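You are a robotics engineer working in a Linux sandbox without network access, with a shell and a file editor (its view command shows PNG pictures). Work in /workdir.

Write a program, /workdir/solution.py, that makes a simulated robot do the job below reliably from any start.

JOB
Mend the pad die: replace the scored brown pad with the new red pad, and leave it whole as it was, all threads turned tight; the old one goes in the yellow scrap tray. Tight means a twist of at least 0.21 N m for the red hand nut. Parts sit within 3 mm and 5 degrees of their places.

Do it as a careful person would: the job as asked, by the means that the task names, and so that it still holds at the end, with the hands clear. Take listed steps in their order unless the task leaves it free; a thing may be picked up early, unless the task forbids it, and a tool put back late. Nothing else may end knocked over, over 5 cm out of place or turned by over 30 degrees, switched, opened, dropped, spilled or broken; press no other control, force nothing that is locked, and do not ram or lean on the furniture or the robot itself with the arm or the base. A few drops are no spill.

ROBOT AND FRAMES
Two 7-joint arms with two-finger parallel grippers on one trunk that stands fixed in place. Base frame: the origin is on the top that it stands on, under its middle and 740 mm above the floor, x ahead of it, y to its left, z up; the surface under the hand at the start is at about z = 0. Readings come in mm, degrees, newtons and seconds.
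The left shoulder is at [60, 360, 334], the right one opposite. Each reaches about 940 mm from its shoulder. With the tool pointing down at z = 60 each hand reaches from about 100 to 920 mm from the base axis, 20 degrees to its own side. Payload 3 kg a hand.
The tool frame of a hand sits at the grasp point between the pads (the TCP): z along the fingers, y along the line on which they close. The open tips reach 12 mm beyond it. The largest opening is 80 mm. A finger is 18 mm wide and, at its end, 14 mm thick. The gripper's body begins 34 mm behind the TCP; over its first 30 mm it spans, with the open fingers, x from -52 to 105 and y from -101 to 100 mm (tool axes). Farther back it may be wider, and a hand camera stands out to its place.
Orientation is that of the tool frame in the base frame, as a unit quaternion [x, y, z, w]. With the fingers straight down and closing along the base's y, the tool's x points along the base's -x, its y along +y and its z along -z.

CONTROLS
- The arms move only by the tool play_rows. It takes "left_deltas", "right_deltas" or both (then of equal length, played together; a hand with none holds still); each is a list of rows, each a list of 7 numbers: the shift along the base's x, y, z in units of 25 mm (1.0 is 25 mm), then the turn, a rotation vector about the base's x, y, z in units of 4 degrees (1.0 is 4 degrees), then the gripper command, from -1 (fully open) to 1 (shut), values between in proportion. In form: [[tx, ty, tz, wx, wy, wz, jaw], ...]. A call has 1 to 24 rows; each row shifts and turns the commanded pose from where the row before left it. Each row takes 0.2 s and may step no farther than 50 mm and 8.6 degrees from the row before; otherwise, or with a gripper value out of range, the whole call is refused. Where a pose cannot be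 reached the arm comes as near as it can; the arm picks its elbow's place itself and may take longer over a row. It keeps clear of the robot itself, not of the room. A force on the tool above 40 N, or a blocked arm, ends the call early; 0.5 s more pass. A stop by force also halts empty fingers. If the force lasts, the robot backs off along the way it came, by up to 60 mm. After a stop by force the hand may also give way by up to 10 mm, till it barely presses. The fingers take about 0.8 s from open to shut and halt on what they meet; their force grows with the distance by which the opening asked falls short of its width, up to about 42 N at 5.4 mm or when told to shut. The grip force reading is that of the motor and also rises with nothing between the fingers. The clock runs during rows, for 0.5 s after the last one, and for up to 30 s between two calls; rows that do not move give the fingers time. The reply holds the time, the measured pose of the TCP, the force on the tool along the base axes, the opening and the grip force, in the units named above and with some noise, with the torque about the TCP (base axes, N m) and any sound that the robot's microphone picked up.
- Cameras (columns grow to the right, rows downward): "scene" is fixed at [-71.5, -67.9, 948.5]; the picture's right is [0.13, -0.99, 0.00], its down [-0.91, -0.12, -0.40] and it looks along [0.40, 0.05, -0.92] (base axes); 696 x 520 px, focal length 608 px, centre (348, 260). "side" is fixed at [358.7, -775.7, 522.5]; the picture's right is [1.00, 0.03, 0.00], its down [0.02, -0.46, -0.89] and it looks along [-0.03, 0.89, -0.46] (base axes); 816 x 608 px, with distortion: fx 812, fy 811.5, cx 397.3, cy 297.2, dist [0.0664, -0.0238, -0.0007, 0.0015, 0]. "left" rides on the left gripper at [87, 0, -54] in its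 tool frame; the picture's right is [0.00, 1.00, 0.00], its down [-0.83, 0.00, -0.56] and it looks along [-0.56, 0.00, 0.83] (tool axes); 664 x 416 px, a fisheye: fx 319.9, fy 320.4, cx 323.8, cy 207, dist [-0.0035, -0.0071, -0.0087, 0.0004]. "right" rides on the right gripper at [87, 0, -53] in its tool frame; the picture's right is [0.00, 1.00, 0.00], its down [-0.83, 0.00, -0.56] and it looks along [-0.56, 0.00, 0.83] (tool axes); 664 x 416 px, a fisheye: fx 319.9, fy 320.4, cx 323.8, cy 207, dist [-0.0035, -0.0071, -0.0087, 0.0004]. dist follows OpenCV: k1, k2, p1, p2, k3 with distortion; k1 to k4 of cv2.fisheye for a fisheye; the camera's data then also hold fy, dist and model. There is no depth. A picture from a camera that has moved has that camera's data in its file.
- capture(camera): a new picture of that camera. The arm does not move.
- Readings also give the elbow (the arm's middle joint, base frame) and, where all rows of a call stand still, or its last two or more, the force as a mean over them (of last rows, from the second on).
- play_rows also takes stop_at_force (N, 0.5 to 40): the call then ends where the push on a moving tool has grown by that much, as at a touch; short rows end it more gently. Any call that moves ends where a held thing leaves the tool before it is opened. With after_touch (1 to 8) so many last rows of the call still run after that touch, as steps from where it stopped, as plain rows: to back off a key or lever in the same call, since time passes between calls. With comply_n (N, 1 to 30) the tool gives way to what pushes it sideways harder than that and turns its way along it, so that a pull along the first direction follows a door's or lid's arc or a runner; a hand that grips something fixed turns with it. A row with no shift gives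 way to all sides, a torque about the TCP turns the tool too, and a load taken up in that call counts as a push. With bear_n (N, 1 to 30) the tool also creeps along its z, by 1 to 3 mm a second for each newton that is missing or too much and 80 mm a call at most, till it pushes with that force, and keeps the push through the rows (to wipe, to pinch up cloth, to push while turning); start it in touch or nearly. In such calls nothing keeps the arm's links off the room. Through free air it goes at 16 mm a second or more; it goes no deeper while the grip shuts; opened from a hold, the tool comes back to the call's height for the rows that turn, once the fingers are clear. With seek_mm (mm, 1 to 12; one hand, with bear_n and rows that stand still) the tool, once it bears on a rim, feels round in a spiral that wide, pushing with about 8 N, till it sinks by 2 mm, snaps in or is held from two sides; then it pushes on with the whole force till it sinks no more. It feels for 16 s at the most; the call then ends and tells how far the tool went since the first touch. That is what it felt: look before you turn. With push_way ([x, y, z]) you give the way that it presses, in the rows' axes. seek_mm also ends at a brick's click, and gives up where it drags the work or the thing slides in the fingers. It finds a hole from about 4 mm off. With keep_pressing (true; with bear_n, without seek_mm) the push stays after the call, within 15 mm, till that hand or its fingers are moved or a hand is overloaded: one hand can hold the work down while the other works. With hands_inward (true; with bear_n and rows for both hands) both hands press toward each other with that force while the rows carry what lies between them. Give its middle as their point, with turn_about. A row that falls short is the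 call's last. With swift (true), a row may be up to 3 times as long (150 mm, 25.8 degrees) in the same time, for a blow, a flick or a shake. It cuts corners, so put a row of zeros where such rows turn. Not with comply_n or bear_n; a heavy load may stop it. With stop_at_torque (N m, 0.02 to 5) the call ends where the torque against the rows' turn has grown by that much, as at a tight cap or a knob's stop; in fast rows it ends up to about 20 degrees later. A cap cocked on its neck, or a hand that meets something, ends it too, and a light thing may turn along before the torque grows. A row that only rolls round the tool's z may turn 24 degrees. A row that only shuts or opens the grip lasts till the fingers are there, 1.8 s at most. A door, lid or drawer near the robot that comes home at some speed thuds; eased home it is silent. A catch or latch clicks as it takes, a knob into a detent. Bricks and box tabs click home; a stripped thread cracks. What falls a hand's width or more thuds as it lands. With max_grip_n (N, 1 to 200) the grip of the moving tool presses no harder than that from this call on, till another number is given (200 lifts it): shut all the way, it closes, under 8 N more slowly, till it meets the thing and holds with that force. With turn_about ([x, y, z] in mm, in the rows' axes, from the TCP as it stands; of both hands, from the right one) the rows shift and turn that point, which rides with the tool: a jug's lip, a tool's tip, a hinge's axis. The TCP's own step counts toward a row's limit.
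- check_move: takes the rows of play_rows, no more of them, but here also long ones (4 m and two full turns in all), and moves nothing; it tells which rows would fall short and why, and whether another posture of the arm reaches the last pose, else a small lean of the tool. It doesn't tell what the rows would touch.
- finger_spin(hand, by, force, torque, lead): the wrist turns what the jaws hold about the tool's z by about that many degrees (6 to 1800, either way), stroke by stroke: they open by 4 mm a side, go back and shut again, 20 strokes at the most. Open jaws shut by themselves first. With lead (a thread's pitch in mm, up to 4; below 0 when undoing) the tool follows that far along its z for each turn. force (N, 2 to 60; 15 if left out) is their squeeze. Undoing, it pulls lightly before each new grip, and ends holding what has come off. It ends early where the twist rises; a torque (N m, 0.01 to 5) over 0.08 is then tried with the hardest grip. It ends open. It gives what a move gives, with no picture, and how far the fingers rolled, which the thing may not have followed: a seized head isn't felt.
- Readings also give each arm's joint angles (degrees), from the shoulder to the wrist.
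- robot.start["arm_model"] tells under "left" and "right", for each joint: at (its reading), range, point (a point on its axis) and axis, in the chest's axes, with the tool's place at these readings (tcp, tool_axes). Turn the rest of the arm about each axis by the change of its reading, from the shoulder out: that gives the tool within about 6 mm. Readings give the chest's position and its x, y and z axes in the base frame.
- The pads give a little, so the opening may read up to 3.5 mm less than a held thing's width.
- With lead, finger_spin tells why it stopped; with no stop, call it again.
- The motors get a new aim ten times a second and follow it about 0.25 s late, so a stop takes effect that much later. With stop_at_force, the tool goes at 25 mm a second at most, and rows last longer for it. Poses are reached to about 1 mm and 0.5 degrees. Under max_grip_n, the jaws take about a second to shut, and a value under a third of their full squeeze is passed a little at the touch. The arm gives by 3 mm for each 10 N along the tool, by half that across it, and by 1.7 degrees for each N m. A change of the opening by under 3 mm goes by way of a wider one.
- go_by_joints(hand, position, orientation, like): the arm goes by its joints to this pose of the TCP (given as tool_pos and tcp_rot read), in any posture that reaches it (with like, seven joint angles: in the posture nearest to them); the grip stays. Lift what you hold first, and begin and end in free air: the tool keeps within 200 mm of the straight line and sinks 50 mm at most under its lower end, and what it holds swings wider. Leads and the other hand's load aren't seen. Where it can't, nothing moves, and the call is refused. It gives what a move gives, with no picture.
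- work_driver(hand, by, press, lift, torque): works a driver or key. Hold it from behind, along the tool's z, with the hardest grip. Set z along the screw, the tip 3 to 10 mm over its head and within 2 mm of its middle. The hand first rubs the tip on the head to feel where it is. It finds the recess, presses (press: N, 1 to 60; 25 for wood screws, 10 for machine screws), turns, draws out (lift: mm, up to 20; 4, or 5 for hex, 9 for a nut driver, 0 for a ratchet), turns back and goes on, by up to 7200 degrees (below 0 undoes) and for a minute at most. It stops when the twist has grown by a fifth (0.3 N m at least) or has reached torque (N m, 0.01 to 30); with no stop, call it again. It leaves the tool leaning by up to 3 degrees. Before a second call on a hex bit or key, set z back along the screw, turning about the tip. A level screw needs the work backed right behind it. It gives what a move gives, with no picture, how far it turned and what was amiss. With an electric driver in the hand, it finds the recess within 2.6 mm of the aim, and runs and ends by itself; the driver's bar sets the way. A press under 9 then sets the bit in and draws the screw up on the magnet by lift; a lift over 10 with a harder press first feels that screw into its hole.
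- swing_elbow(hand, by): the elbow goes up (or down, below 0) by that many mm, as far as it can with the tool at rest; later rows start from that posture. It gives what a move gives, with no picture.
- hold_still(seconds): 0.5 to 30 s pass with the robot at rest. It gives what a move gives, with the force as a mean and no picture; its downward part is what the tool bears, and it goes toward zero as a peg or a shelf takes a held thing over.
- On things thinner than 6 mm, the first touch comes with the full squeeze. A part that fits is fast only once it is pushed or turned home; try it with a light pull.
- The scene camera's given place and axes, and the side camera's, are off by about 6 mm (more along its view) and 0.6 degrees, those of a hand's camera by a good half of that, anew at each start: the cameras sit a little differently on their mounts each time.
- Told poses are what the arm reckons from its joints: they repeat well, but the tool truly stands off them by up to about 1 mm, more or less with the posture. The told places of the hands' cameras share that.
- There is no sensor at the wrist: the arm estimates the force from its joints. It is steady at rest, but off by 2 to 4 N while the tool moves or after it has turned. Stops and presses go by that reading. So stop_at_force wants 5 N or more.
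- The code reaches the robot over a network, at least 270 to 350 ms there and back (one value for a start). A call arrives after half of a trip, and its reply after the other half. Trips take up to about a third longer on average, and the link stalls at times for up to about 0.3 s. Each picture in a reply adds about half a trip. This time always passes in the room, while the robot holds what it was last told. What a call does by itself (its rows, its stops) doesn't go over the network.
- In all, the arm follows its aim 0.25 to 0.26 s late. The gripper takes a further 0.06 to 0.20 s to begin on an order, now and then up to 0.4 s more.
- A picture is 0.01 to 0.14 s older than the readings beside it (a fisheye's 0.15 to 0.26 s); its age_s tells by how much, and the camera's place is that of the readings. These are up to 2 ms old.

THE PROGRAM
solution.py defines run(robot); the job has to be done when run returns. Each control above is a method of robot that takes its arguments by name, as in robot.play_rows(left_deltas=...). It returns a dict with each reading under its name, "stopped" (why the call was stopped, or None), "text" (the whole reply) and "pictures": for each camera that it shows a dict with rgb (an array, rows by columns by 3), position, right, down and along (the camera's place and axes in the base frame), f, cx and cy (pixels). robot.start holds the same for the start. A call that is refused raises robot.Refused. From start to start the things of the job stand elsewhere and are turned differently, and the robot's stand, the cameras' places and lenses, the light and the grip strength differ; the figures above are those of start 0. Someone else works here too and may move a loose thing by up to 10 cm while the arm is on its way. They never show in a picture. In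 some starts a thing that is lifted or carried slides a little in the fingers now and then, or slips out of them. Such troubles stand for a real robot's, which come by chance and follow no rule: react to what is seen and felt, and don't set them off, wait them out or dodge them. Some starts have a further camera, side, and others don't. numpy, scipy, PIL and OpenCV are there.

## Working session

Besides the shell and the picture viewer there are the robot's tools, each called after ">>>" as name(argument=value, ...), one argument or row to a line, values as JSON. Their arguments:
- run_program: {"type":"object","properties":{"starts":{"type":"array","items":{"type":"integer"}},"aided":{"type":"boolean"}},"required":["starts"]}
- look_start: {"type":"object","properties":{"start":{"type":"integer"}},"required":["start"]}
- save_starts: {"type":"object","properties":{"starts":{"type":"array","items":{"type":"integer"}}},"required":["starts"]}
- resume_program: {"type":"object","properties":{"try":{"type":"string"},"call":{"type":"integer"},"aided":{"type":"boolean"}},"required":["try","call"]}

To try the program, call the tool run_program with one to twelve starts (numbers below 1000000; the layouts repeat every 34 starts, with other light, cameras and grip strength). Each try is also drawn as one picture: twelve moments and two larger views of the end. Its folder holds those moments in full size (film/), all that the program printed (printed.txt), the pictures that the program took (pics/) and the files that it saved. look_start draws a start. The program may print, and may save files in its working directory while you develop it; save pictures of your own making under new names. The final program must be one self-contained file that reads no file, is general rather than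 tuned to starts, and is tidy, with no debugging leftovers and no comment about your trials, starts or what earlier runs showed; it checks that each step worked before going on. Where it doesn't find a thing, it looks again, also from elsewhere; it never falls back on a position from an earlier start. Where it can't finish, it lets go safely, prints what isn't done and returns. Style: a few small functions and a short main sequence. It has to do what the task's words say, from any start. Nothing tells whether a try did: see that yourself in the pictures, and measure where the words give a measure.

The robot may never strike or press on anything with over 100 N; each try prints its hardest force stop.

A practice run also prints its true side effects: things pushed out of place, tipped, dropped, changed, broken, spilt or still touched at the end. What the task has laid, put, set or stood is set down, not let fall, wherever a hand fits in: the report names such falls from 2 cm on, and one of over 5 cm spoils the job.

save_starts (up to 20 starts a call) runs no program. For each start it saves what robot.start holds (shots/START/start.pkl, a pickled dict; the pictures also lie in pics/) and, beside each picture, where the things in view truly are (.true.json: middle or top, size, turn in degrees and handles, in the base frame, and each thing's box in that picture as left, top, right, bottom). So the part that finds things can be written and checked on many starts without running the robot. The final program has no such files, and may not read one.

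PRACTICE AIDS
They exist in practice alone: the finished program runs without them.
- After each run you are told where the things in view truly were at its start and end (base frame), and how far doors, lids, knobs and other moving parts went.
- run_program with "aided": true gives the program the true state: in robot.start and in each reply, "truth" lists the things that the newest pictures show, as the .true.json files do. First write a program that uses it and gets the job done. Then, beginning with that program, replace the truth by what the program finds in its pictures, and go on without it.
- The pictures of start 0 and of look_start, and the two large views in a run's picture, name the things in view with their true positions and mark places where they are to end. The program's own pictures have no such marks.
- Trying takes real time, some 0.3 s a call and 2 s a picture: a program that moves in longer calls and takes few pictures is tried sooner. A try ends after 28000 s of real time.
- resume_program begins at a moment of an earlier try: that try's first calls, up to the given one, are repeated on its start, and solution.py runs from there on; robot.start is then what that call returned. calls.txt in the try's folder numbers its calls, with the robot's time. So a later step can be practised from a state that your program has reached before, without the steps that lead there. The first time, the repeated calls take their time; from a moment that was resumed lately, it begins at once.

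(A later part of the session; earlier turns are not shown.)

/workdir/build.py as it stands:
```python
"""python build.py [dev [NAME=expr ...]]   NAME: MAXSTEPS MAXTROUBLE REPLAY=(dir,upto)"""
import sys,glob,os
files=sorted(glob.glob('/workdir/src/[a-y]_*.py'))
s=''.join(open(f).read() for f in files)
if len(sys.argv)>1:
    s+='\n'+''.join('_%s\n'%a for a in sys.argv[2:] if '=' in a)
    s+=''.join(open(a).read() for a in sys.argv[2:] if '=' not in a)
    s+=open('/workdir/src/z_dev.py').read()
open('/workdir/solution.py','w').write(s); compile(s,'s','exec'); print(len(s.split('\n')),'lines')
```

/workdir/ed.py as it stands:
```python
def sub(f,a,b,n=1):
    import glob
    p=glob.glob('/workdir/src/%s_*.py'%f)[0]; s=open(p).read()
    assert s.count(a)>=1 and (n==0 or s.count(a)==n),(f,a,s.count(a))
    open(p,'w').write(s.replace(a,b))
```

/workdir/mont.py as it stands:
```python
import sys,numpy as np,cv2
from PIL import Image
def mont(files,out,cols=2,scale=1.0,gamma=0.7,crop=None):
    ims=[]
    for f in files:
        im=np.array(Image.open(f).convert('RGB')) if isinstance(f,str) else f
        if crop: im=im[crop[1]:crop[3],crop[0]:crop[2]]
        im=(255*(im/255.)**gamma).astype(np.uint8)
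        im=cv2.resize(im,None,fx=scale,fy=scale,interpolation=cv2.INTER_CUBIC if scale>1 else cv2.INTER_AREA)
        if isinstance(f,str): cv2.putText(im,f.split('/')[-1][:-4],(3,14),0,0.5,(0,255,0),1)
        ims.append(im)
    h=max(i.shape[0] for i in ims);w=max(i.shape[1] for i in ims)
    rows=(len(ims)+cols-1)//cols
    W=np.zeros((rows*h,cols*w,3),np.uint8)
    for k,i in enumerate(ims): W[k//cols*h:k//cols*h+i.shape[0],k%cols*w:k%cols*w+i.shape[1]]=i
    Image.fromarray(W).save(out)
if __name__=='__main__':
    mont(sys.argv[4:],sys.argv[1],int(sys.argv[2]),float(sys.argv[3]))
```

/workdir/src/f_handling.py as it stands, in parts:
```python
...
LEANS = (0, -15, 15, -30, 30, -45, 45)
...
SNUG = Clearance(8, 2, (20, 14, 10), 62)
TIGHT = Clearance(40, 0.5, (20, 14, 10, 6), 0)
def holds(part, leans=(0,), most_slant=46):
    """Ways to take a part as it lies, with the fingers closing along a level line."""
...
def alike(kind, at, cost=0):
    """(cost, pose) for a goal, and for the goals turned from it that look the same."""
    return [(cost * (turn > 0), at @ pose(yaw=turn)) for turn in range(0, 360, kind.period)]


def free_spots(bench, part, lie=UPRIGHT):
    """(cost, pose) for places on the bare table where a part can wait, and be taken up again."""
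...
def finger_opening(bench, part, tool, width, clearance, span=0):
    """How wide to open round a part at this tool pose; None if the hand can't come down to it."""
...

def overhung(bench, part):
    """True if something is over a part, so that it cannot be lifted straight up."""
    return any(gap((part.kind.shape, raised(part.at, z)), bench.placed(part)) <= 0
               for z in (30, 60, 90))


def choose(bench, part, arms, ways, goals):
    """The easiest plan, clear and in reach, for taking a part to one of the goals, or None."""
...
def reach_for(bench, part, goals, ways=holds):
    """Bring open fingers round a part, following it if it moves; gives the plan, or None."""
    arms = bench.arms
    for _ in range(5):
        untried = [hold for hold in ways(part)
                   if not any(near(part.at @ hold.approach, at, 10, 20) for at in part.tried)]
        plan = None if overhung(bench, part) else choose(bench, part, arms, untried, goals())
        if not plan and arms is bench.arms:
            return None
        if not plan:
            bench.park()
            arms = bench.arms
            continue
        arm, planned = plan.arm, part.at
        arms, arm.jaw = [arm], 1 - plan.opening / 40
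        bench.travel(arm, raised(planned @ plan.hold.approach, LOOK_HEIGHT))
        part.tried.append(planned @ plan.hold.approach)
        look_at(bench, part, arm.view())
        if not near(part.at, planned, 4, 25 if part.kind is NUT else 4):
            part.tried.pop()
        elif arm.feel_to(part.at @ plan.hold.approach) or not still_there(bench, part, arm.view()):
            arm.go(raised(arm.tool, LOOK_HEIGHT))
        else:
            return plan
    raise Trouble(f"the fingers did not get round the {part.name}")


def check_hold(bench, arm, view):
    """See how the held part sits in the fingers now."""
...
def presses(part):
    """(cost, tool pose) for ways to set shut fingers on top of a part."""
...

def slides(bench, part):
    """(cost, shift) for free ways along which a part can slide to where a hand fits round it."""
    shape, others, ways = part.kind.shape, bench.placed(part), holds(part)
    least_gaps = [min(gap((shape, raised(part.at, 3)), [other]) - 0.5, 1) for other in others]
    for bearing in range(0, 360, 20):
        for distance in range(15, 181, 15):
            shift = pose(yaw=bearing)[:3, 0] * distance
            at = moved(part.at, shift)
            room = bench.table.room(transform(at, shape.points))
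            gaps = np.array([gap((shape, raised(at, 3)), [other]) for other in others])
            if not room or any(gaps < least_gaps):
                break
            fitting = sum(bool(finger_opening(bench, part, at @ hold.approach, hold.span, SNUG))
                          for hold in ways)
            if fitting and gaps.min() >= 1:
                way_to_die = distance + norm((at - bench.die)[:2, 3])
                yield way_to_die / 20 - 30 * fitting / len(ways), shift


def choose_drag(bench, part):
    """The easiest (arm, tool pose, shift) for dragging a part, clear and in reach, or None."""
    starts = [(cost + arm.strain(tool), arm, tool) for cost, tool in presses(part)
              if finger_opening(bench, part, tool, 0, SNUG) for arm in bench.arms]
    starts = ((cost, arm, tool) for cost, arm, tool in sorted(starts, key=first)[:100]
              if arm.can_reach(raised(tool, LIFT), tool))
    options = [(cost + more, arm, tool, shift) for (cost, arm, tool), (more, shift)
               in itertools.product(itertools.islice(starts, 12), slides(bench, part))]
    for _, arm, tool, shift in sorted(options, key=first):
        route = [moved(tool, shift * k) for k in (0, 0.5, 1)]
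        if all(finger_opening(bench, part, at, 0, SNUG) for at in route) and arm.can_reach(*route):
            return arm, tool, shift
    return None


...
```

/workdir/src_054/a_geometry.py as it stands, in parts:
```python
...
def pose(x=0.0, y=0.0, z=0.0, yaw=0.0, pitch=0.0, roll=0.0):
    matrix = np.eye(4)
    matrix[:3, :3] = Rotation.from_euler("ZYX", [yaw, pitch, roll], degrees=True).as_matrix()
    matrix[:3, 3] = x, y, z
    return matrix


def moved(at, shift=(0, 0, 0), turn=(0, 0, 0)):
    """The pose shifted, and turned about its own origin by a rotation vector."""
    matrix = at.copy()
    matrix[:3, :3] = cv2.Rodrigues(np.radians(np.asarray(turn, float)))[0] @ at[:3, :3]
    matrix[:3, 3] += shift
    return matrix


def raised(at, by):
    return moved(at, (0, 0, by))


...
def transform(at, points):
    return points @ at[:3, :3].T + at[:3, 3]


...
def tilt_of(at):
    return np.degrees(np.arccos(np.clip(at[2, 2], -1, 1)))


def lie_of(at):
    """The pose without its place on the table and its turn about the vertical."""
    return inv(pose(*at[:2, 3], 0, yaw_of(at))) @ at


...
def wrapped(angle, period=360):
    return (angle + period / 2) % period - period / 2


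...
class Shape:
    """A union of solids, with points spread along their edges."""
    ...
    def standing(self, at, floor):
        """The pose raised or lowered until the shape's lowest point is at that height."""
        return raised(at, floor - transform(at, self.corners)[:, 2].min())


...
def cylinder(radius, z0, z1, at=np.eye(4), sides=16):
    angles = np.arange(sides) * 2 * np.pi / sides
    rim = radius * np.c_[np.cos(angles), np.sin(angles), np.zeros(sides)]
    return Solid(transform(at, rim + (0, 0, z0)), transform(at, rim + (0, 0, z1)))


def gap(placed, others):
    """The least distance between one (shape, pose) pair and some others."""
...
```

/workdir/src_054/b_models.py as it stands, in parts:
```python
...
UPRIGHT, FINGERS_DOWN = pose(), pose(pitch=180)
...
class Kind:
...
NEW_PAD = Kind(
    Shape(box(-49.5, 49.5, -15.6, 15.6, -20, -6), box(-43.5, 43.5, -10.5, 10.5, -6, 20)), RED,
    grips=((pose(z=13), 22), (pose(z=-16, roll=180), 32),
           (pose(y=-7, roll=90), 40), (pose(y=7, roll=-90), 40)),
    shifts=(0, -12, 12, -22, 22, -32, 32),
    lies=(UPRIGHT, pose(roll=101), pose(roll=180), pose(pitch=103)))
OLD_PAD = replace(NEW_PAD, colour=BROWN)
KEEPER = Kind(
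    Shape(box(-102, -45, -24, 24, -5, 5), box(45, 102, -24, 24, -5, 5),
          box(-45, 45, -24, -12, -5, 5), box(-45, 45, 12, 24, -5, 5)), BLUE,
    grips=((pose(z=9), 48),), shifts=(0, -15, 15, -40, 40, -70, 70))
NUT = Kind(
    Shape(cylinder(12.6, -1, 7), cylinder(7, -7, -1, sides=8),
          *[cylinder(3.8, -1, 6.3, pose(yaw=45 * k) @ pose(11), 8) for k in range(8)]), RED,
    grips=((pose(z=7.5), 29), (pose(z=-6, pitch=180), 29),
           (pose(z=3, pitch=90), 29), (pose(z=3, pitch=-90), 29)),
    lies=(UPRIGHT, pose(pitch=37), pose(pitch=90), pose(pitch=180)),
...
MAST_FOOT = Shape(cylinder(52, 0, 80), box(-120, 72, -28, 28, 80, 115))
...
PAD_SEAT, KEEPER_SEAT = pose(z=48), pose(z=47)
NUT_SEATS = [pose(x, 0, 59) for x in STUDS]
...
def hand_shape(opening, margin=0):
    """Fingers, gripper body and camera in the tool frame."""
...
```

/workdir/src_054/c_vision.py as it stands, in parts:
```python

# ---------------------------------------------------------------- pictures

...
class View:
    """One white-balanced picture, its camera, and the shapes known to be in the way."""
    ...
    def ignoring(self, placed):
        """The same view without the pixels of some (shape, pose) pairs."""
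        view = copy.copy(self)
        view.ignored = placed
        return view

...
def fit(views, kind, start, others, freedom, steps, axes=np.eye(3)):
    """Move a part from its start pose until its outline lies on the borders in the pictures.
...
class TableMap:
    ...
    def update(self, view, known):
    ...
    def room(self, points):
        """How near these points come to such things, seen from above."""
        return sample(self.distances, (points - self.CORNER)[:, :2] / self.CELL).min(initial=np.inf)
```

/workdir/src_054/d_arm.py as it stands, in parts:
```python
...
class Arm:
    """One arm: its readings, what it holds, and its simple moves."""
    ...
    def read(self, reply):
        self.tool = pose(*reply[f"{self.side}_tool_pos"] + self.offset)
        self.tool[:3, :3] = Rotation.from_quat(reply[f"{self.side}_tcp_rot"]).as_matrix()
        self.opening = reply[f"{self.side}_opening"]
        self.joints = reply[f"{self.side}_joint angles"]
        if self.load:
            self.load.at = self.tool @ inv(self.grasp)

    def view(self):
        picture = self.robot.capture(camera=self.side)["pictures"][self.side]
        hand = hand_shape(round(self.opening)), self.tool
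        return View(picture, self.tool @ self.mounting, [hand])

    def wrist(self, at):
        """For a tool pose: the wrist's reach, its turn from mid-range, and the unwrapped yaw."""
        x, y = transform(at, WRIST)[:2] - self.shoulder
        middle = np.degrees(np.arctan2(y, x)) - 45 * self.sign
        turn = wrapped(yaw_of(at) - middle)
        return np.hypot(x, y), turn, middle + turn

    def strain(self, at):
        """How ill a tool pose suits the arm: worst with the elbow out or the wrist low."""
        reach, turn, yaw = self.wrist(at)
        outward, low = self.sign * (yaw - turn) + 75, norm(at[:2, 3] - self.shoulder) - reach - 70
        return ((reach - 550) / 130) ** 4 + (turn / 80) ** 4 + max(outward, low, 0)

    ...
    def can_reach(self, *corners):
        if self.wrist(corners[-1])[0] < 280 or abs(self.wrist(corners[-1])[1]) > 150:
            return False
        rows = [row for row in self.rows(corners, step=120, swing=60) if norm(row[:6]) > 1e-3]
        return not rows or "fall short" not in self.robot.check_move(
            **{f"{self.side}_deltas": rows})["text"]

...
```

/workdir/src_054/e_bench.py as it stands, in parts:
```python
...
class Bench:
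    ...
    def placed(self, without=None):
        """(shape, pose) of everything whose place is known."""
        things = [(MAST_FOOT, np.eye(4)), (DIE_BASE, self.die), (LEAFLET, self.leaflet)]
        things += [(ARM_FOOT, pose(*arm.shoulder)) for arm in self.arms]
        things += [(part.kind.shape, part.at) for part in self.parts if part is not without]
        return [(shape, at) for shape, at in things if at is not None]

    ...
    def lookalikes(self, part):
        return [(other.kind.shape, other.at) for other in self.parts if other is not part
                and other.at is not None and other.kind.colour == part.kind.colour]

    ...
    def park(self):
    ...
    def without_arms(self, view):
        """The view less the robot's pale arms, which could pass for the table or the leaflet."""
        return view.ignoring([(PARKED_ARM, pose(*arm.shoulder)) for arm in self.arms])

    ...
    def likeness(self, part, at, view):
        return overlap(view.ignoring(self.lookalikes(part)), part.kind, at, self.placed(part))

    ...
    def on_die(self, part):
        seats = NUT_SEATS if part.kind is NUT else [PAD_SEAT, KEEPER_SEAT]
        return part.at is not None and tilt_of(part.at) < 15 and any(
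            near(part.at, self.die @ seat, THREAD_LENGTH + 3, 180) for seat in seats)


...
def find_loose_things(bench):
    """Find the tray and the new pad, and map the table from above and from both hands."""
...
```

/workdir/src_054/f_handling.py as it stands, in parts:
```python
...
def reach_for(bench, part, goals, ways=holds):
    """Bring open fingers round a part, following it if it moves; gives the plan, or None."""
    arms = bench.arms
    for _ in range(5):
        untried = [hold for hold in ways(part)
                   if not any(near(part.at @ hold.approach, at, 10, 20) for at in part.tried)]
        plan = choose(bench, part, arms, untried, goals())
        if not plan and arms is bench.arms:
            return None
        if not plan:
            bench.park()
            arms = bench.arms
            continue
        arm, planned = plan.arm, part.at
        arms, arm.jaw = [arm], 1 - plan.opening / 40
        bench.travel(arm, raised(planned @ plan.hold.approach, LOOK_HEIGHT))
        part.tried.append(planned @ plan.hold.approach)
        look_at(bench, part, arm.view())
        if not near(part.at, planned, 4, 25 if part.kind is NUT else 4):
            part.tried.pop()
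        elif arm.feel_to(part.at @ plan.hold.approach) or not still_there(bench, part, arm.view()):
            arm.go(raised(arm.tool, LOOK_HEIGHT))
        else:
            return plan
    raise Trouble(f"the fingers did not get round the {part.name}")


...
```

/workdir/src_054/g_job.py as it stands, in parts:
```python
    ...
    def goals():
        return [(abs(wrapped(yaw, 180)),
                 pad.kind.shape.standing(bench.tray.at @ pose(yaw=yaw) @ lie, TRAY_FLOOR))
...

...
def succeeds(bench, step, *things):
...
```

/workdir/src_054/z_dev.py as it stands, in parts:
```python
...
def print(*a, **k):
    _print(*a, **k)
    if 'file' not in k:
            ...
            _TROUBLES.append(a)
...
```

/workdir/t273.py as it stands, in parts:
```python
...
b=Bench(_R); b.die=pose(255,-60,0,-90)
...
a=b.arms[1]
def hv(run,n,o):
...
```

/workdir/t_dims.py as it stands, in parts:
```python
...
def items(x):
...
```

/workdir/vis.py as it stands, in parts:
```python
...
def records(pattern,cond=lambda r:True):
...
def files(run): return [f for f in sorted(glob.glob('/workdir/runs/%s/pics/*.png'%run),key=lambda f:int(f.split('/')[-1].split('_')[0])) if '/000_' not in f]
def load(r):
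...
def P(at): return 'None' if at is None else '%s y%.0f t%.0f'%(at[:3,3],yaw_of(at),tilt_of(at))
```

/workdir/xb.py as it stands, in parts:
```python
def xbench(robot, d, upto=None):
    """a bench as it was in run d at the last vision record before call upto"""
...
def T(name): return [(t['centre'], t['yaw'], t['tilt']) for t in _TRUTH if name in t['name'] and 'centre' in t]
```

```bash
cd /workdir && cat runs/0[3-5]*/log.txt | grep check_hold | sed -e 's/.*check_hold \([a-z]* [a-z]*\).* ov \([0-9.]*\).*/\2 \1/' | sort | head -12 | tr '\n' ';'; python - <<'E'
from ed import sub
sub('f','''    part, view = arm.load, view.ignoring(bench.lookalikes(arm.load))
    slide = part.kind.slide if tilt_of(arm.grasp @ FINGERS_DOWN) < 10 else Kind.slide
    part.at = fit([view], part.kind, part.at, bench.placed(part), slide,
                  steps=(24, 12, 6, 3, 3), axes=arm.tool[:3, :3])
    arm.grasp = inv(part.at) @ arm.tool
''','''    part, view, best = arm.load, view.ignoring(bench.lookalikes(arm.load)), (0, arm.load.at)
    slide = part.kind.slide if tilt_of(arm.grasp @ FINGERS_DOWN) < 10 else Kind.slide
    for swing in (0, -20, 20, -40, 40, -60, 60):
        at = fit([view], part.kind, arm.tool @ pose(pitch=swing) @ inv(arm.grasp),
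                 bench.placed(part), slide, steps=(24, 12, 6, 3, 3), axes=arm.tool[:3, :3])
        best = max(best, (bench.likeness(part, at, view), at), key=first)
        if best[0] > 0.78:
            break
    part.at, arm.grasp = best[1], inv(best[1]) @ arm.tool
''')
E
cat > t273b.py <<'E'
exec(open('t273.py').read().split("if __name__")[0])
k0=pose(34.8,107.7,5,98)
b.keeper.at=k0
v=hv('055_start273','307_right',48); a.load=b.keeper; a.grasp=inv(k0)@a.tool
for r,n in ('055_start273','310_right'),('057_start273','322_right'),('057_start273','322_right'):
    v=hv(r,n,48); b.keeper.at=a.tool@inv(a.grasp); check_hold(b,a,v); print(n,P(b.keeper.at),P(FINGERS_DOWN@inv(a.grasp)),b.likeness(b.keeper,b.keeper.at,v))
for at in (k0,pose(345,-72,8,110,-2)):
    b.keeper.at=at
    L=[(c,t) for c,t in presses(b.keeper)]
    print(len(L),[sum(bool(finger_opening(b,b.keeper,t,0,cl)) for c,t in L) for cl in (SNUG,TIGHT)])
    print([P(t@FINGERS_DOWN) for c,t in L if finger_opening(b,b.keeper,t,0,TIGHT)][:8])
im=np.clip(b.table.distances*4,0,255).astype(np.uint8); im[im>0]=np.maximum(im[im>0],90)
cv2.imwrite('pics/map273.png',cv2.resize(im.T[::-1,::-1],None,fx=2.5,fy=2.5,interpolation=0))
E
python t273b.py
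```

```text
0.70 brown pad;0.72 brown pad;0.74 left nut;0.75 left nut;0.80 brown pad;0.80 brown pad;0.81 right nut;0.81 right nut;0.81 right nut;0.83 left nut;0.83 right nut;0.83 right nut;[129.8  91.3   5. ] y89 t0 [408.1 -78.9   0. ] y8 t0
310_right [ 37.8 108.6  43.7] y99 t14 [10.1  0.2 -9.8] y-179 t14 0.9476674126355655
322_right [252.4 -96.  122.9] y-89 t36 [-18.9   0.2   4.4] y-179 t49 0.7754442649434571
322_right [252.3 -99.1 127.2] y-89 t32 [-20.9   0.2   9.3] y-179 t45 0.7815845824411134
144 [0, 14]
['[ 25.1 177.   22. ] y40 t0', '[ 29.3 180.6  23.9] y40 t15', '[ 26.4 178.2  24.9] y40 t30', '[ 25.1 177.   22. ] y60 t0', '[ 27.9 181.9  23.9] y60 t15', '[ 26.  178.6  24.9] y60 t30', '[ 25.1 177.   22. ] y80 t0', '[ 26.  182.5  23.9] y80 t15']
144 [5, 9]
['[ 368.9 -137.7   22.6] y-0 t0', '[ 368.9 -137.7   22.6] y20 t0', '[ 373.2 -134.1   24.5] y40 t15', '[ 368.9 -137.7   22.6] y-20 t0', '[321.1  -6.3  27.4] y-0 t0', '[321.1  -6.3  27.4] y20 t0', '[321.1  -6.3  27.4] y180 t0', '[321.1  -6.3  27.4] y-160 t0']
```

```bash
cd /workdir && python - <<'E'
from ed import sub
sub('f','''def choose_drag(bench, part):
    """The easiest (arm, tool pose, shift) for dragging a part, clear and in reach, or None."""
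    starts = [(cost + arm.strain(tool), arm, tool) for cost, tool in presses(part)
              if finger_opening(bench, part, tool, 0, SNUG) for arm in bench.arms]
''','''def choose_drag(bench, part, clearance):
    """The easiest (arm, tool pose, shift) for dragging a part, clear and in reach, or None."""
    clear = functools.partial(finger_opening, bench, part, width=0, clearance=clearance)
    starts = [(cost + arm.strain(tool), arm, tool) for cost, tool in presses(part)
              if clear(tool) for arm in bench.arms]
''')
sub('f',"        if all(finger_opening(bench, part, at, 0, SNUG) for at in route) and arm.can_reach(*route):","        if all(map(clear, route)) and arm.can_reach(*route):")
sub('f',"    elif drag := choose_drag(bench, part):","    elif drag := choose_drag(bench, part, SNUG) or choose_drag(bench, part, TIGHT):")
sub('g','''    part, lie = arm.load, lie_of(arm.load.at)
    try:
''','''    part = arm.load
    try:
        check_hold(bench, arm, arm.view())
        lie = lie_of(part.at)
''')
E
cat > t273c.py <<'E'
exec(open('t273.py').read().split("if __name__")[0])
part=b.keeper
part.at=pose(34.8,107.7,5,98)
d=choose_drag(b,part,TIGHT); print(d and (d[0].side,P(d[1]@FINGERS_DOWN),d[2]))
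part.at=pose(345,-72,8,110,-2); shape=part.kind.shape; others=b.placed(part)
print(np.array([gap((shape, raised(part.at, 3)), [o]) for o in others]))
for bearing in (260,270,280,290):
  for dist in (15,60,120,180,240):
    at=moved(part.at,pose(yaw=bearing)[:3,0]*dist)
    print(bearing,dist,b.table.room(transform(at, shape.points)),np.array([gap((shape, raised(at, 3)), [o]) for o in others])[[1,2,6]],[sum(bool(finger_opening(b, part, at @ h.approach, h.span, c)) for h in holds(part)) for c in (SNUG,TIGHT)])
E
python t273c.py
```

```text
[129.8  91.3   5. ] y89 t0 [408.1 -78.9   0. ] y8 t0
('right', '[ 25.1 177.   22. ] y120 t0', array([90.,  0.,  0.]))
[215.6  -1.   14.8 319.6 256.2  63.9  63.1 197.4  19.5  23.7]
260 15 111.902954 [-0.5 18.5 44. ] [0, 0]
260 60 66.901566 [-0.9 30.2 21.4] [0, 0]
260 120 8.560835 [-11.3  49.8  -2.1] [3, 7]
260 180 0.0 [-4.2 66.3 -0.4] [1, 13]
260 240 0.0 [44.3 85.6 -2.3] [0, 10]
270 15 112.23728 [-0.5 16.8 46.4] [0, 0]
270 60 69.29022 [ 8.2 21.8 30.6] [0, 0]
270 120 13.491211 [-1.3 30.9 10.3] [0, 2]
270 180 0.0 [ 7.5 40.2 -1.1] [1, 3]
270 240 0.0 [50.3 57.   0. ] [0, 14]
280 15 113.07923 [-0.5 14.3 50.5] [0, 0]
280 60 73.898346 [16.1 12.7 40.6] [0, 0]
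280 120 22.322468 [11.8 11.2 30.2] [0, 0]
280 180 0.0 [19.8 17.8 20.1] [0, 0]
280 240 0.0 [58.1 26.2  9.8] [0, 4]
290 15 114.19648 [-0.5 11.6 52.9] [0, 0]
290 60 78.96077 [23.7  4.4 51. ] [0, 0]
290 120 33.739594 [29.6 -4.9 50.7] [0, 0]
290 180 0.0 [50.1 -4.6 50.7] [0, 0]
290 240 0.0 [70.6 -5.3 50.7] [0, 2]
```

```bash
cd /workdir; cat t_moved.py; nproc; python - <<'E'
# how often and what does the mover move: from dev logs
import glob,re
n=0;M=[]
for f in sorted(glob.glob('/workdir/runs/0[2-5]*/log.txt')):
    t=open(f).read()
    if '===== find_die' not in t: continue
    n+=1
    if 'not where it was' in t: M.append((f.split('/')[-2],re.findall(r'the ([a-z ]*) is not where it was',t)))
print(n,M)
E
```

```text
"""report things whose true place changed while no hand was near"""
import pickle,glob,sys,numpy as np
for d in sorted(glob.glob('/workdir/runs/%s'%sys.argv[1])):
    try: C=pickle.load(open(d+'/calls.pkl','rb'))
    except Exception: continue
    last={}; out=[]; touched={}
    for n,(nm,k,r) in enumerate(C):
        if isinstance(r,str) or 'left_tool_pos' not in r: continue
        for name,ps in last.items():
            for p in ps:
                if min(np.linalg.norm(np.array(r[s+'_tool_pos'])-p) for s in('left','right'))<45: touched[name]=True
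        if nm!='capture' or 'truth' not in r: continue
        cur={}
        for t in r['truth']:
            if 'centre' in t and t['name'] in('keeper plate','yellow scrap tray','scored brown pad','new red pad','red hand nut','pad die leaflet'): cur.setdefault(t['name'],[]).append(np.array(t['centre']))
        for name,ps in cur.items():
            if name=='red hand nut' and len(ps)<2: continue
            if name in last and not touched.get(name):
                dd=max(min(np.linalg.norm(p-q) for q in last[name]) for p in ps)
                if dd>3: out.append((n,name,[q.tolist() for q in last[name]],[p.tolist() for p in ps]))
            last[name]=ps; touched[name]=any(np.linalg.norm(np.array(r[s+'_tool_pos'])-p)<45 for s in('left','right') for p in ps)
    print(d.split('/')[-1],out)
2
69 [('050_start153', ['keeper plate'])]
```

```bash
cd /workdir && for r in 019 022 028 047; do python t_moved.py "${r}_*" | grep -v '\[\]$' | cut -c1-230; done; python build.py dev MAXTROUBLE=9
```

```text
1689 lines
```

>>> run_program(
  starts=[273],
  aided=true,
)

```text
start 273: the program ran to its end; ended at 921 s after 383 calls; force stops 0; side effects: none; picture: runs/058_start273/film.png
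truly, at the start (base frame, mm): new red pad middle [85.0, -102.0, 20.0], turned -153.0 degrees; keeper plate middle [255.0, -60.0, 47.0], turned -90.0 degrees; red hand nut middle [255.0, 26.0, 59.0], turned -90.0 degrees; red hand nut middle [255.0, -146.0, 59.0], turned -90.0 degrees; scored brown pad middle [255.0, -60.0, 48.0], turned -90.0 degrees; yellow scrap tray top [269.0, 118.0, 4.0], turned 172.0 degrees; pad die leaflet middle [500.0, -68.0, 133.0], turned -82.0 degrees; die set-up leaflet middle [524.0, -680.0, 133.0], turned -90.0 degrees; yellow scrap tray middle [269.0, 118.0, 15.0], turned 172.0 degrees
truly, at the end (base frame, mm): new red pad middle [255.0, -60.0, 48.0], turned -90.0 degrees; keeper plate middle [255.0, -60.0, 47.0], turned -90.0 degrees; red hand nut middle [255.0, 26.0, 59.0], turned 88.0 degrees; red hand nut middle [255.0, -146.0, 59.0], turned 87.0 degrees; scored brown pad middle [271.0, 120.0, 24.0], turned -8.0 degrees; yellow scrap tray top [269.0, 118.0, 4.0], turned 172.0 degrees
The die is mended.
```

```bash
cd /workdir && awk '/===== install ..keeper/{p=1} /===== fasten/{p=0} p' runs/058_start273/log.txt | grep -e 'keeper' -e bear_n -e 'choose None' | grep -v TRUE | sed -e 's/ e \[.*q \[[^]]*\]//' -e 's/  */ /g' | cut -c1-140 | head -20; python t_moved.py '058_*' | cut -c1-250
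```

```text
===== install ['keeper plate', '']
 seen_at keeper plate [128.2 92.1 5. ] y-90.5 t0.0 ov 0.95 ERR [-1.8 3.1 -0. ] y-0.5 truetilt 0 (0.1s)
 choose keeper plate right approach [ 0. -0. 9.] y180.0 t0.0 o68 goal [254.9 -60. 47. ] y-90.1 t0.0 (0.1s)
 seen_at keeper plate [129.6 89.9 5. ] y-90.1 t0.0 ov 0.97 ERR [-0.4 0.9 -0. ] y-0.1 truetilt 0 (0.1s)
 seen_at keeper plate [129.7 89.9 5. ] y-90.1 t0.0 ov 0.97 ERR [-0.3 0.9 -0. ] y-0.1 truetilt 0 (0.0s)
 still_there keeper plate True shown 0.85/0.85 (0.1s)
 check_hold keeper plate in tool [ 0.5 -0. -8. ] y-180.0 t0.0 ov 0.97 ERR [ 0. 0.2 -0.2] y-0.2 truetilt 0 (0.1s)
 choose keeper plate right approach [ 0.5 -0. 8. ] y180.0 t0.0 o47 goal [254.9 -60. 47. ] y-90.1 t0.0 (0.0s)
 check_hold keeper plate in tool [ 0.7 -0. -8.1] y-180.0 t0.1 ov 0.96 ERR [-0.2 0.5 -0.4] y-0.2 truetilt 0 (0.1s)
 seated keeper plate [254.9 -60. 47. ] y-90.1 t0.0 ov ['0.95', '0.91', '0.87'] ERR [-0.1 -0. -0. ] y-0.1 truetilt 0
058_start273 []
```

```bash
cd /workdir && N=$(awk '/===== install ..keeper/{p=1} p && /capture scene/{print $1; exit}' runs/058_start273/log.txt); echo $N; cat > x5.py <<'E'
def run(robot):
    b = xbench(robot, _SRC, _UPTO); robot.capture(camera='scene')
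    b.park(); robot.capture(camera='scene')
    for p, (c, yaw, _) in zip(b.nuts, sorted(T('nut'), key=lambda t: t[0][1])): p.at = pose(*c, yaw)
    find_loose_things(b)
    print(succeeds(b, install, b.keeper, KEEPER_SEAT)); b.park(); robot.capture(camera='scene')
E
python build.py dev MAXTROUBLE=9 "SRC='058_start273'" UPTO=$N xb.py x5.py
```

```text
256
1711 lines
```

>>> resume_program(
  try="055_start273",
  call=259,
  aided=true,
)

```text
start 273: the program ran to its end; ended at 807 s after 100 calls; force stops 0; side effects: none; picture: runs/059_start273/film.png
truly, at the start (base frame, mm): new red pad middle [85.0, -102.0, 20.0], turned -153.0 degrees; keeper plate middle [255.0, -60.0, 47.0], turned -90.0 degrees; red hand nut middle [255.0, 26.0, 59.0], turned -90.0 degrees; red hand nut middle [255.0, -146.0, 59.0], turned -90.0 degrees; scored brown pad middle [255.0, -60.0, 48.0], turned -90.0 degrees; yellow scrap tray top [269.0, 118.0, 4.0], turned 172.0 degrees; pad die leaflet middle [500.0, -68.0, 133.0], turned -82.0 degrees; die set-up leaflet middle [524.0, -680.0, 133.0], turned -90.0 degrees; yellow scrap tray middle [269.0, 118.0, 15.0], turned 172.0 degrees
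truly, at the end (base frame, mm): new red pad middle [255.0, -60.0, 48.0], turned -90.0 degrees; keeper plate middle [255.0, -60.0, 47.0], turned -90.0 degrees; red hand nut middle [280.0, 241.0, 7.0], turned -1.0 degrees; red hand nut middle [311.0, -240.0, 7.0], turned 0.0 degrees; scored brown pad middle [271.0, 121.0, 24.0], turned -8.0 degrees; yellow scrap tray top [269.0, 118.0, 4.0], turned 172.0 degrees
Trouble: no hand has a clear way with the keeper plate.
True
```

```bash
cd /workdir && awk '/===== install ..keeper/{p=1} p' runs/059_start273/log.txt | grep -e 'keeper' -e bear_n -e 'choose None' -e ' check ' -e PRINT -e stop_at | sed -e 's/ e \[.*q \[[^]]*\]//' -e 's/  */ /g' | grep -v 'every row' | cut -c1-170 | head -40
```

```text
===== install ['keeper plate', '']
 seen_at keeper plate None ov 0.00 TRUE [([35.0, 103.0, 5.0], -83.0, 0)] (0.3s)
 choose keeper plate right approach [ 0. -0. 9.] y180.0 t0.0 o68 goal [254.9 -60. 47. ] y-90.1 t0.0 (0.2s)
 seen_at keeper plate [ 34.8 101.7 5. ] y-83.1 t0.0 ov 0.97 ERR [-0.2 -1.3 -0. ] y-0.1 truetilt 0 (0.2s)
26 check ['right'] right hand would fall short: row 10, 11 (row 10: the arm would meet the other arm; short by 51.0 mm and 0.0 degrees; another posture of the arm reaches
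27 check ['right'] right hand would fall short: row 10, 11 (row 10: the arm would meet the other arm; short by 51.0 mm and 0.0 degrees; another posture of the arm reaches
28 check ['right'] right hand would fall short: row 10, 11 (row 10: the arm would meet the other arm; short by 51.0 mm and 0.0 degrees; another posture of the arm reaches
29 check ['right'] right hand would fall short: row 10, 11 (row 10: the arm would meet the other arm; short by 51.0 mm and 0.0 degrees; another posture of the arm reaches
30 check ['right'] right hand would fall short: row 9, 10, 11 (row 9: the arm would meet the robot's body; short by 43.0 mm and 0.0 degrees; another posture of the arm re
32 check ['right'] right hand would fall short: row 9, 10, 11 (row 9: the arm would meet the robot's body; short by 41.0 mm and 0.0 degrees; another posture of the arm re
36 check ['right'] right hand would fall short: row 9, 10, 11 (row 9: the arm would meet the robot's body; short by 30.0 mm and 0.0 degrees; another posture of the arm re
37 check ['right'] right hand would fall short: row 10, 11 (row 10: the arm would meet the robot's body; short by 43.0 mm and 0.0 degrees; another posture of the arm reac
PRINT Trouble: no hand has a clear way with the keeper plate.
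 seen_at keeper plate [ 32.5 106.2 5. ] y-83.5 t0.0 ov 0.90 ERR [-2.5 3.2 -0. ] y-0.5 truetilt 0 (0.1s)
40 check ['right'] right hand would fall short: row 10, 11 (row 10: the arm would meet the other arm; short by 51.0 mm and 0.0 degrees; another posture of the arm reaches
41 check ['right'] right hand would fall short: row 10, 11 (row 10: the arm would meet the other arm; short by 51.0 mm and 0.0 degrees; another posture of the arm reaches
42 check ['right'] right hand would fall short: row 10, 11 (row 10: the arm would meet the other arm; short by 51.0 mm and 0.0 degrees; another posture of the arm reaches
43 check ['right'] right hand would fall short: row 10, 11 (row 10: the arm would meet the other arm; short by 51.0 mm and 0.0 degrees; another posture of the arm reaches
44 check ['right'] right hand would fall short: row 9, 10, 11 (row 9: the arm would meet the robot's body; short by 43.0 mm and 0.0 degrees; another posture of the arm re
46 check ['right'] right hand would fall short: row 9, 10, 11 (row 9: the arm would meet the robot's body; short by 41.0 mm and 0.0 degrees; another posture of the arm re
50 check ['right'] right hand would fall short: row 9, 10, 11 (row 9: the arm would meet the robot's body; short by 30.0 mm and 0.0 degrees; another posture of the arm re
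51 check ['right'] right hand would fall short: row 10, 11 (row 10: the arm would meet the robot's body; short by 43.0 mm and 0.0 degrees; another posture of the arm reac
 seen_at keeper plate [ 35.5 101.9 5. ] y-82.7 t0.0 ov 0.96 ERR [ 0.5 -1.1 -0. ] y0.3 truetilt 0 (0.0s)
 still_there keeper plate True shown 0.53/0.53 (0.1s)
57 t710 play_r r 12 {'stop_at_force': 6} [ 23. 177.6 24.3] [120.1 -15. 0.3] o 4.8 F [0 0 0] ["stopped in row 12 (right hand): the force on the tool changed by as much as 
58 t714 play_r r 20 {'bear_n': 5} [107.3 208.4 24.2] [119.9 -15. 0.2] o 4.6 F [-2 0 6] 
 hunt keeper plate [ 86.9 140.4 5. ] y-106.4 t0.0 ERR [ 0.9 -1.6 0. ] y-0.4 truetilt 0 (2.6s)
 choose keeper plate right approach [-15. 0. 9.] y180.0 t0.0 o68 goal [254.9 -60. 47. ] y-90.1 t0.0 (0.1s)
 seen_at keeper plate [ 86.9 140.9 5. ] y-106.4 t0.0 ov 0.98 ERR [ 0.9 -1.1 0. ] y-0.4 truetilt 0 (0.1s)
84 t772 play_r r 16 {'stop_at_force': 6} [ 90.6 156.4 14.4] [73.7 -0.1 0.1] o 68.0 F [-1 -1 0] 
 seen_at keeper plate [ 86.8 140.8 5. ] y-106.4 t0.0 ov 0.97 ERR [ 0.8 -1.2 0. ] y-0.4 truetilt 0 (0.0s)
 still_there keeper plate True shown 0.84/0.84 (0.1s)
87 t778 play_r r 10 {'stop_at_force': 20} [ 90.9 156.3 54.1] [73.7 -0.1 0.1] o 47.6 F [ 0 0 -3] 
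 check_hold keeper plate in tool [-14.8 0. -9. ] y-180.0 t0.1 ov 0.98 ERR [ 1.1 -1.4 -0. ] y-0.3 truetilt 0 (0.1s)
 choose keeper plate right approach [-14.8 0. 9. ] y180.0 t0.1 o47 goal [254.9 -60. 47. ] y-90.1 t0.0 (0.0s)
 check_hold keeper plate in tool [-14.7 -0. -9.1] y-180.0 t0.0 ov 0.96 ERR [ 0.9 -1.4 -0.6] y0.0 truetilt 0 (0.0s)
93 t788 play_r r 9 {'stop_at_force': 6} [254.8 -43.8 80.2] [89.9 -0.3 0. ] o 47.6 F [ 2 0 -2] ["stopped in row 4 (right hand): the force on the tool changed by as much as
94 t796 play_r r 2 {'bear_n': 8, 'seek_mm': 4} [255.5 -45.2 56.1] [89.4 -1.2 0.1] o 47.6 F [ 2 0 -2] ['the right tool went since the first touch: [0.7, -1.2, -3.3]', 'sto
 seated keeper plate [254.9 -60. 47. ] y-90.1 t0.0 ov ['0.90', '0.88', '0.84'] ERR [-0.1 -0. -0. ] y-0.1 truetilt 0
PRINT True
```

```bash
cd /workdir && python - <<'E'
from ed import sub
sub('f','''def overhung(bench, part):
    """True if something is over a part, so that it cannot be lifted straight up."""
    return any(gap((part.kind.shape, raised(part.at, z)), bench.placed(part)) <= 0
               for z in (30, 60, 90))
''','''def overhung(bench, part, at):
    """True if a part cannot be lifted straight up from this pose."""
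    return any(gap((part.kind.shape, raised(at, z)), bench.placed(part)) <= 0 for z in (30, 60, 90))
''')
sub('f',"""        untried = [hold""","""        if overhung(bench, part, part.at):
            bench.park()
            return None
        untried = [hold""")
sub('f',"        plan = None if overhung(bench, part) else choose(bench, part, arms, untried, goals())\n","        plan = choose(bench, part, arms, untried, goals())\n")
sub('f',"def slides(bench, part):","def slides(bench, part, clearance):")
sub('f',"""            fitting = sum(bool(finger_opening(bench, part, at @ hold.approach, hold.span, SNUG))
                          for hold in ways)
            if fitting and gaps.min() >= 1:
                way_to_die = distance + norm((at - bench.die)[:2, 3])
                yield way_to_die / 20 - 30 * fitting / len(ways), shift
""","""            fitting = [hold for hold in ways
                       if finger_opening(bench, part, at @ hold.approach, hold.span, clearance)]
            if fitting and not overhung(bench, part, at):
                way_to_die = distance + norm((at - bench.die)[:2, 3])
                yield way_to_die / 20 - 30 * len(fitting) / len(ways), shift
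""")
sub('f',"slides(bench, part))]","slides(bench, part, clearance))]")
E
cat > t_mv.py <<'E'
"""offline: displace each loose part when it is about to be used; how does the planner fare"""
exec(open('vis.py').read())
from multiprocessing import Pool
cv2.setNumThreads(1)
MAST=[(Shape(cylinder(58,0,400)),np.eye(4))]
Arm.can_reach=lambda s,*c: s.wrist(c[-1])[0]>280 and abs(s.wrist(c[-1])[1])<150 and s.wrist(c[-1])[0]<860 and gap((hand_shape(60),c[-1]),MAST)>0
def job(d):
    rng=np.random.default_rng(int(d.split('start')[1])); out=[]
    R=list(records(d)); r=next((r for r in R if r['tool'] is None and 'parts' in r and r['parts']['red pad'] is not None),None)
    if r is None: return []
    b,p,v,t=load(r)
    # table map also from the two lookout pictures
    C=[c for c in pickle.load(open(f'runs/{d}/calls.pkl','rb')) if c[0]=='capture']; F=files(d); i=r['picture']['index']
    for k in (i-1,i-2):
        side=C[k][1]['camera']
        if side=='scene': continue
        a=b.arms[side=='right']; a.read(C[k][2]); b.table.update(b.without_arms(View({**C[k][2]['pictures'][side],'rgb':cv2.imread(F[k])[...,::-1]},None,[(hand_shape(80),a.tool)])),b.placed())
    b.table.update(b.without_arms(v),b.placed())
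    fs=lambda p: (lambda: free_spots(b,p))
    tray=lambda:[(abs(wrapped(yaw,180)),OLD_PAD.shape.standing(b.tray.at@pose(yaw=yaw)@lie,4)) for lie in OLD_PAD.lies[:3] for yaw in (-30,0,30,150,180,210)]
    for p,g in [(b.nuts[0],fs(b.nuts[0])),(b.nuts[1],fs(b.nuts[1])),(b.keeper,fs(b.keeper)),(b.old_pad,tray),(b.new_pad,lambda:alike(NEW_PAD,b.die@PAD_SEAT)),(b.keeper,lambda:alike(KEEPER,b.die@KEEPER_SEAT,20))]+[(n,lambda s=s:alike(NUT,b.die@s)) for n,s in zip(b.nuts,NUT_SEATS)]:
        if overhung(b,p,p.at): out.append((d,p.name,'OVERHUNG AT FIRST',P(p.at)))
        m=b.tray if p is b.old_pad else None if b.on_die(p) else p
        if m:
            home=m.at; n=0
            for _ in range(40):
                m.at=moved(home,pose(yaw=rng.uniform(0,360))[:3,0]*rng.uniform(40,100),(0,0,rng.uniform(-15,15)))
                if gap((m.kind.shape,raised(m.at,1)),[o for o in b.placed(m) if o[0] is not MAST_FOOT or m.at[2,3]>10])<3: continue
                if overhung(b,p,p.at): k='drag' if choose_drag(b,p,SNUG) or choose_drag(b,p,TIGHT) else 'NONE'
                elif choose(b,p,b.arms,holds(p),g()): k='direct'
                elif m is b.tray: k='NONE'
                elif choose(b,p,b.arms,holds(p,LEANS),free_spots(b,p)): k='lean'
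                else: k='drag' if choose_drag(b,p,SNUG) or choose_drag(b,p,TIGHT) else 'NONE'
                out.append((d,m.name,k,P(m.at)+' from '+P(home)+' die '+P(b.die)+' leaf '+P(b.leaflet))); n+=1
                if n==N: break
            m.at=home
        c=choose(b,p,b.arms,holds(p),g()); p.at=c.goal if c else g()[0][1]
    return out
N=int(sys.argv[1]); D={}
for pat in sys.argv[2:]:
    for d in sorted(glob.glob('runs/'+pat)): D[int(d.split('start')[1])%34]=d.split('/')[-1]
with Pool(2) as pool: O=sum(pool.map(job,list(D.values()),1),[])
pickle.dump(O,open('t_mv.pkl','wb')); print(len(D),sorted(collections.Counter(o[1:3] for o in O).items()))
for o in O:
    if o[2].isupper(): print(*[x.replace('  ',' ').replace(' t0','') for x in o])
E
export OMP_NUM_THREADS=1 OPENBLAS_NUM_THREADS=1; time timeout 570 python t_mv.py 5 '047_*' '050_*' 2>&1 | cut -c1-400 | tail -40
```

```text
multiprocessing.pool.RemoteTraceback: 
"""
Traceback (most recent call last):
  File "/workdir/t_mv.py", line 17, in job
    a=b.arms[side=='right']; a.read(C[k][2]); b.table.update(b.without_arms(View({**C[k][2]['pictures'][side],'rgb':cv2.imread(F[k])[...,::-1]},None,[(hand_shape(80),a.tool)])),b.placed())
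                             ~~~~~~^^^^^^^^^
  File "/workdir/src/d_arm.py", line 30, in read
    self.tool = pose(*reply[f"{self.side}_tool_pos"] + self.offset)
                      ~~~~~^^^^^^^^^^^^^^^^^^^^^^^^^
KeyError: 'right_tool_pos'
"""

The above exception was the direct cause of the following exception:

Traceback (most recent call last):
  File "/workdir/t_mv.py", line 42, in <module>
    with Pool(2) as pool: O=sum(pool.map(job,list(D.values()),1),[])
                                ~~~~~~~~^^^^^^^^^^^^^^^^^^^^^^^^
KeyError: 'right_tool_pos'
real	0m1.808s
user	0m2.362s
sys	0m0.241s
```

```bash
cd /workdir && sed -i "s/a.read(C\[k\]\[2\]);/a.tool=camera_pose(C[k][2]['pictures'][side])@inv(a.mounting);/" t_mv.py; export OMP_NUM_THREADS=1 OPENBLAS_NUM_THREADS=1; time timeout 570 python t_mv.py 5 '047_*' '050_*' 2>&1 | cut -c1-500 | tail -40
```

```text
real	9m30.015s
user	0m0.429s
sys	0m0.061s
```

```bash
cd /workdir && pkill -f t_mv.py; cp solution_054.py solution.py; export OMP_NUM_THREADS=1 OPENBLAS_NUM_THREADS=1; time python t_mv.py 5 '047_*' '050_*' > mv.out 2>&1; cut -c1-600 mv.out | tail -50
```

```text
18 [(('keeper plate', 'direct'), 77), (('keeper plate', 'drag'), 12), (('keeper plate', 'lean'), 1), (('left nut', 'direct'), 82), (('left nut', 'drag'), 1), (('left nut', 'lean'), 7), (('red pad', 'direct'), 77), (('red pad', 'drag'), 6), (('red pad', 'lean'), 7), (('right nut', 'direct'), 78), (('right nut', 'lean'), 12), (('scrap tray', 'direct'), 87)]
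real	9m10.015s
user	17m28.434s
sys	0m1.058s
```

```bash
cd /workdir && python build.py && awk 'length>100' solution.py | wc -l; rm -rf src_060; cp -r src src_060; cp solution.py solution_060.py
```

```text
1562 lines
0
```

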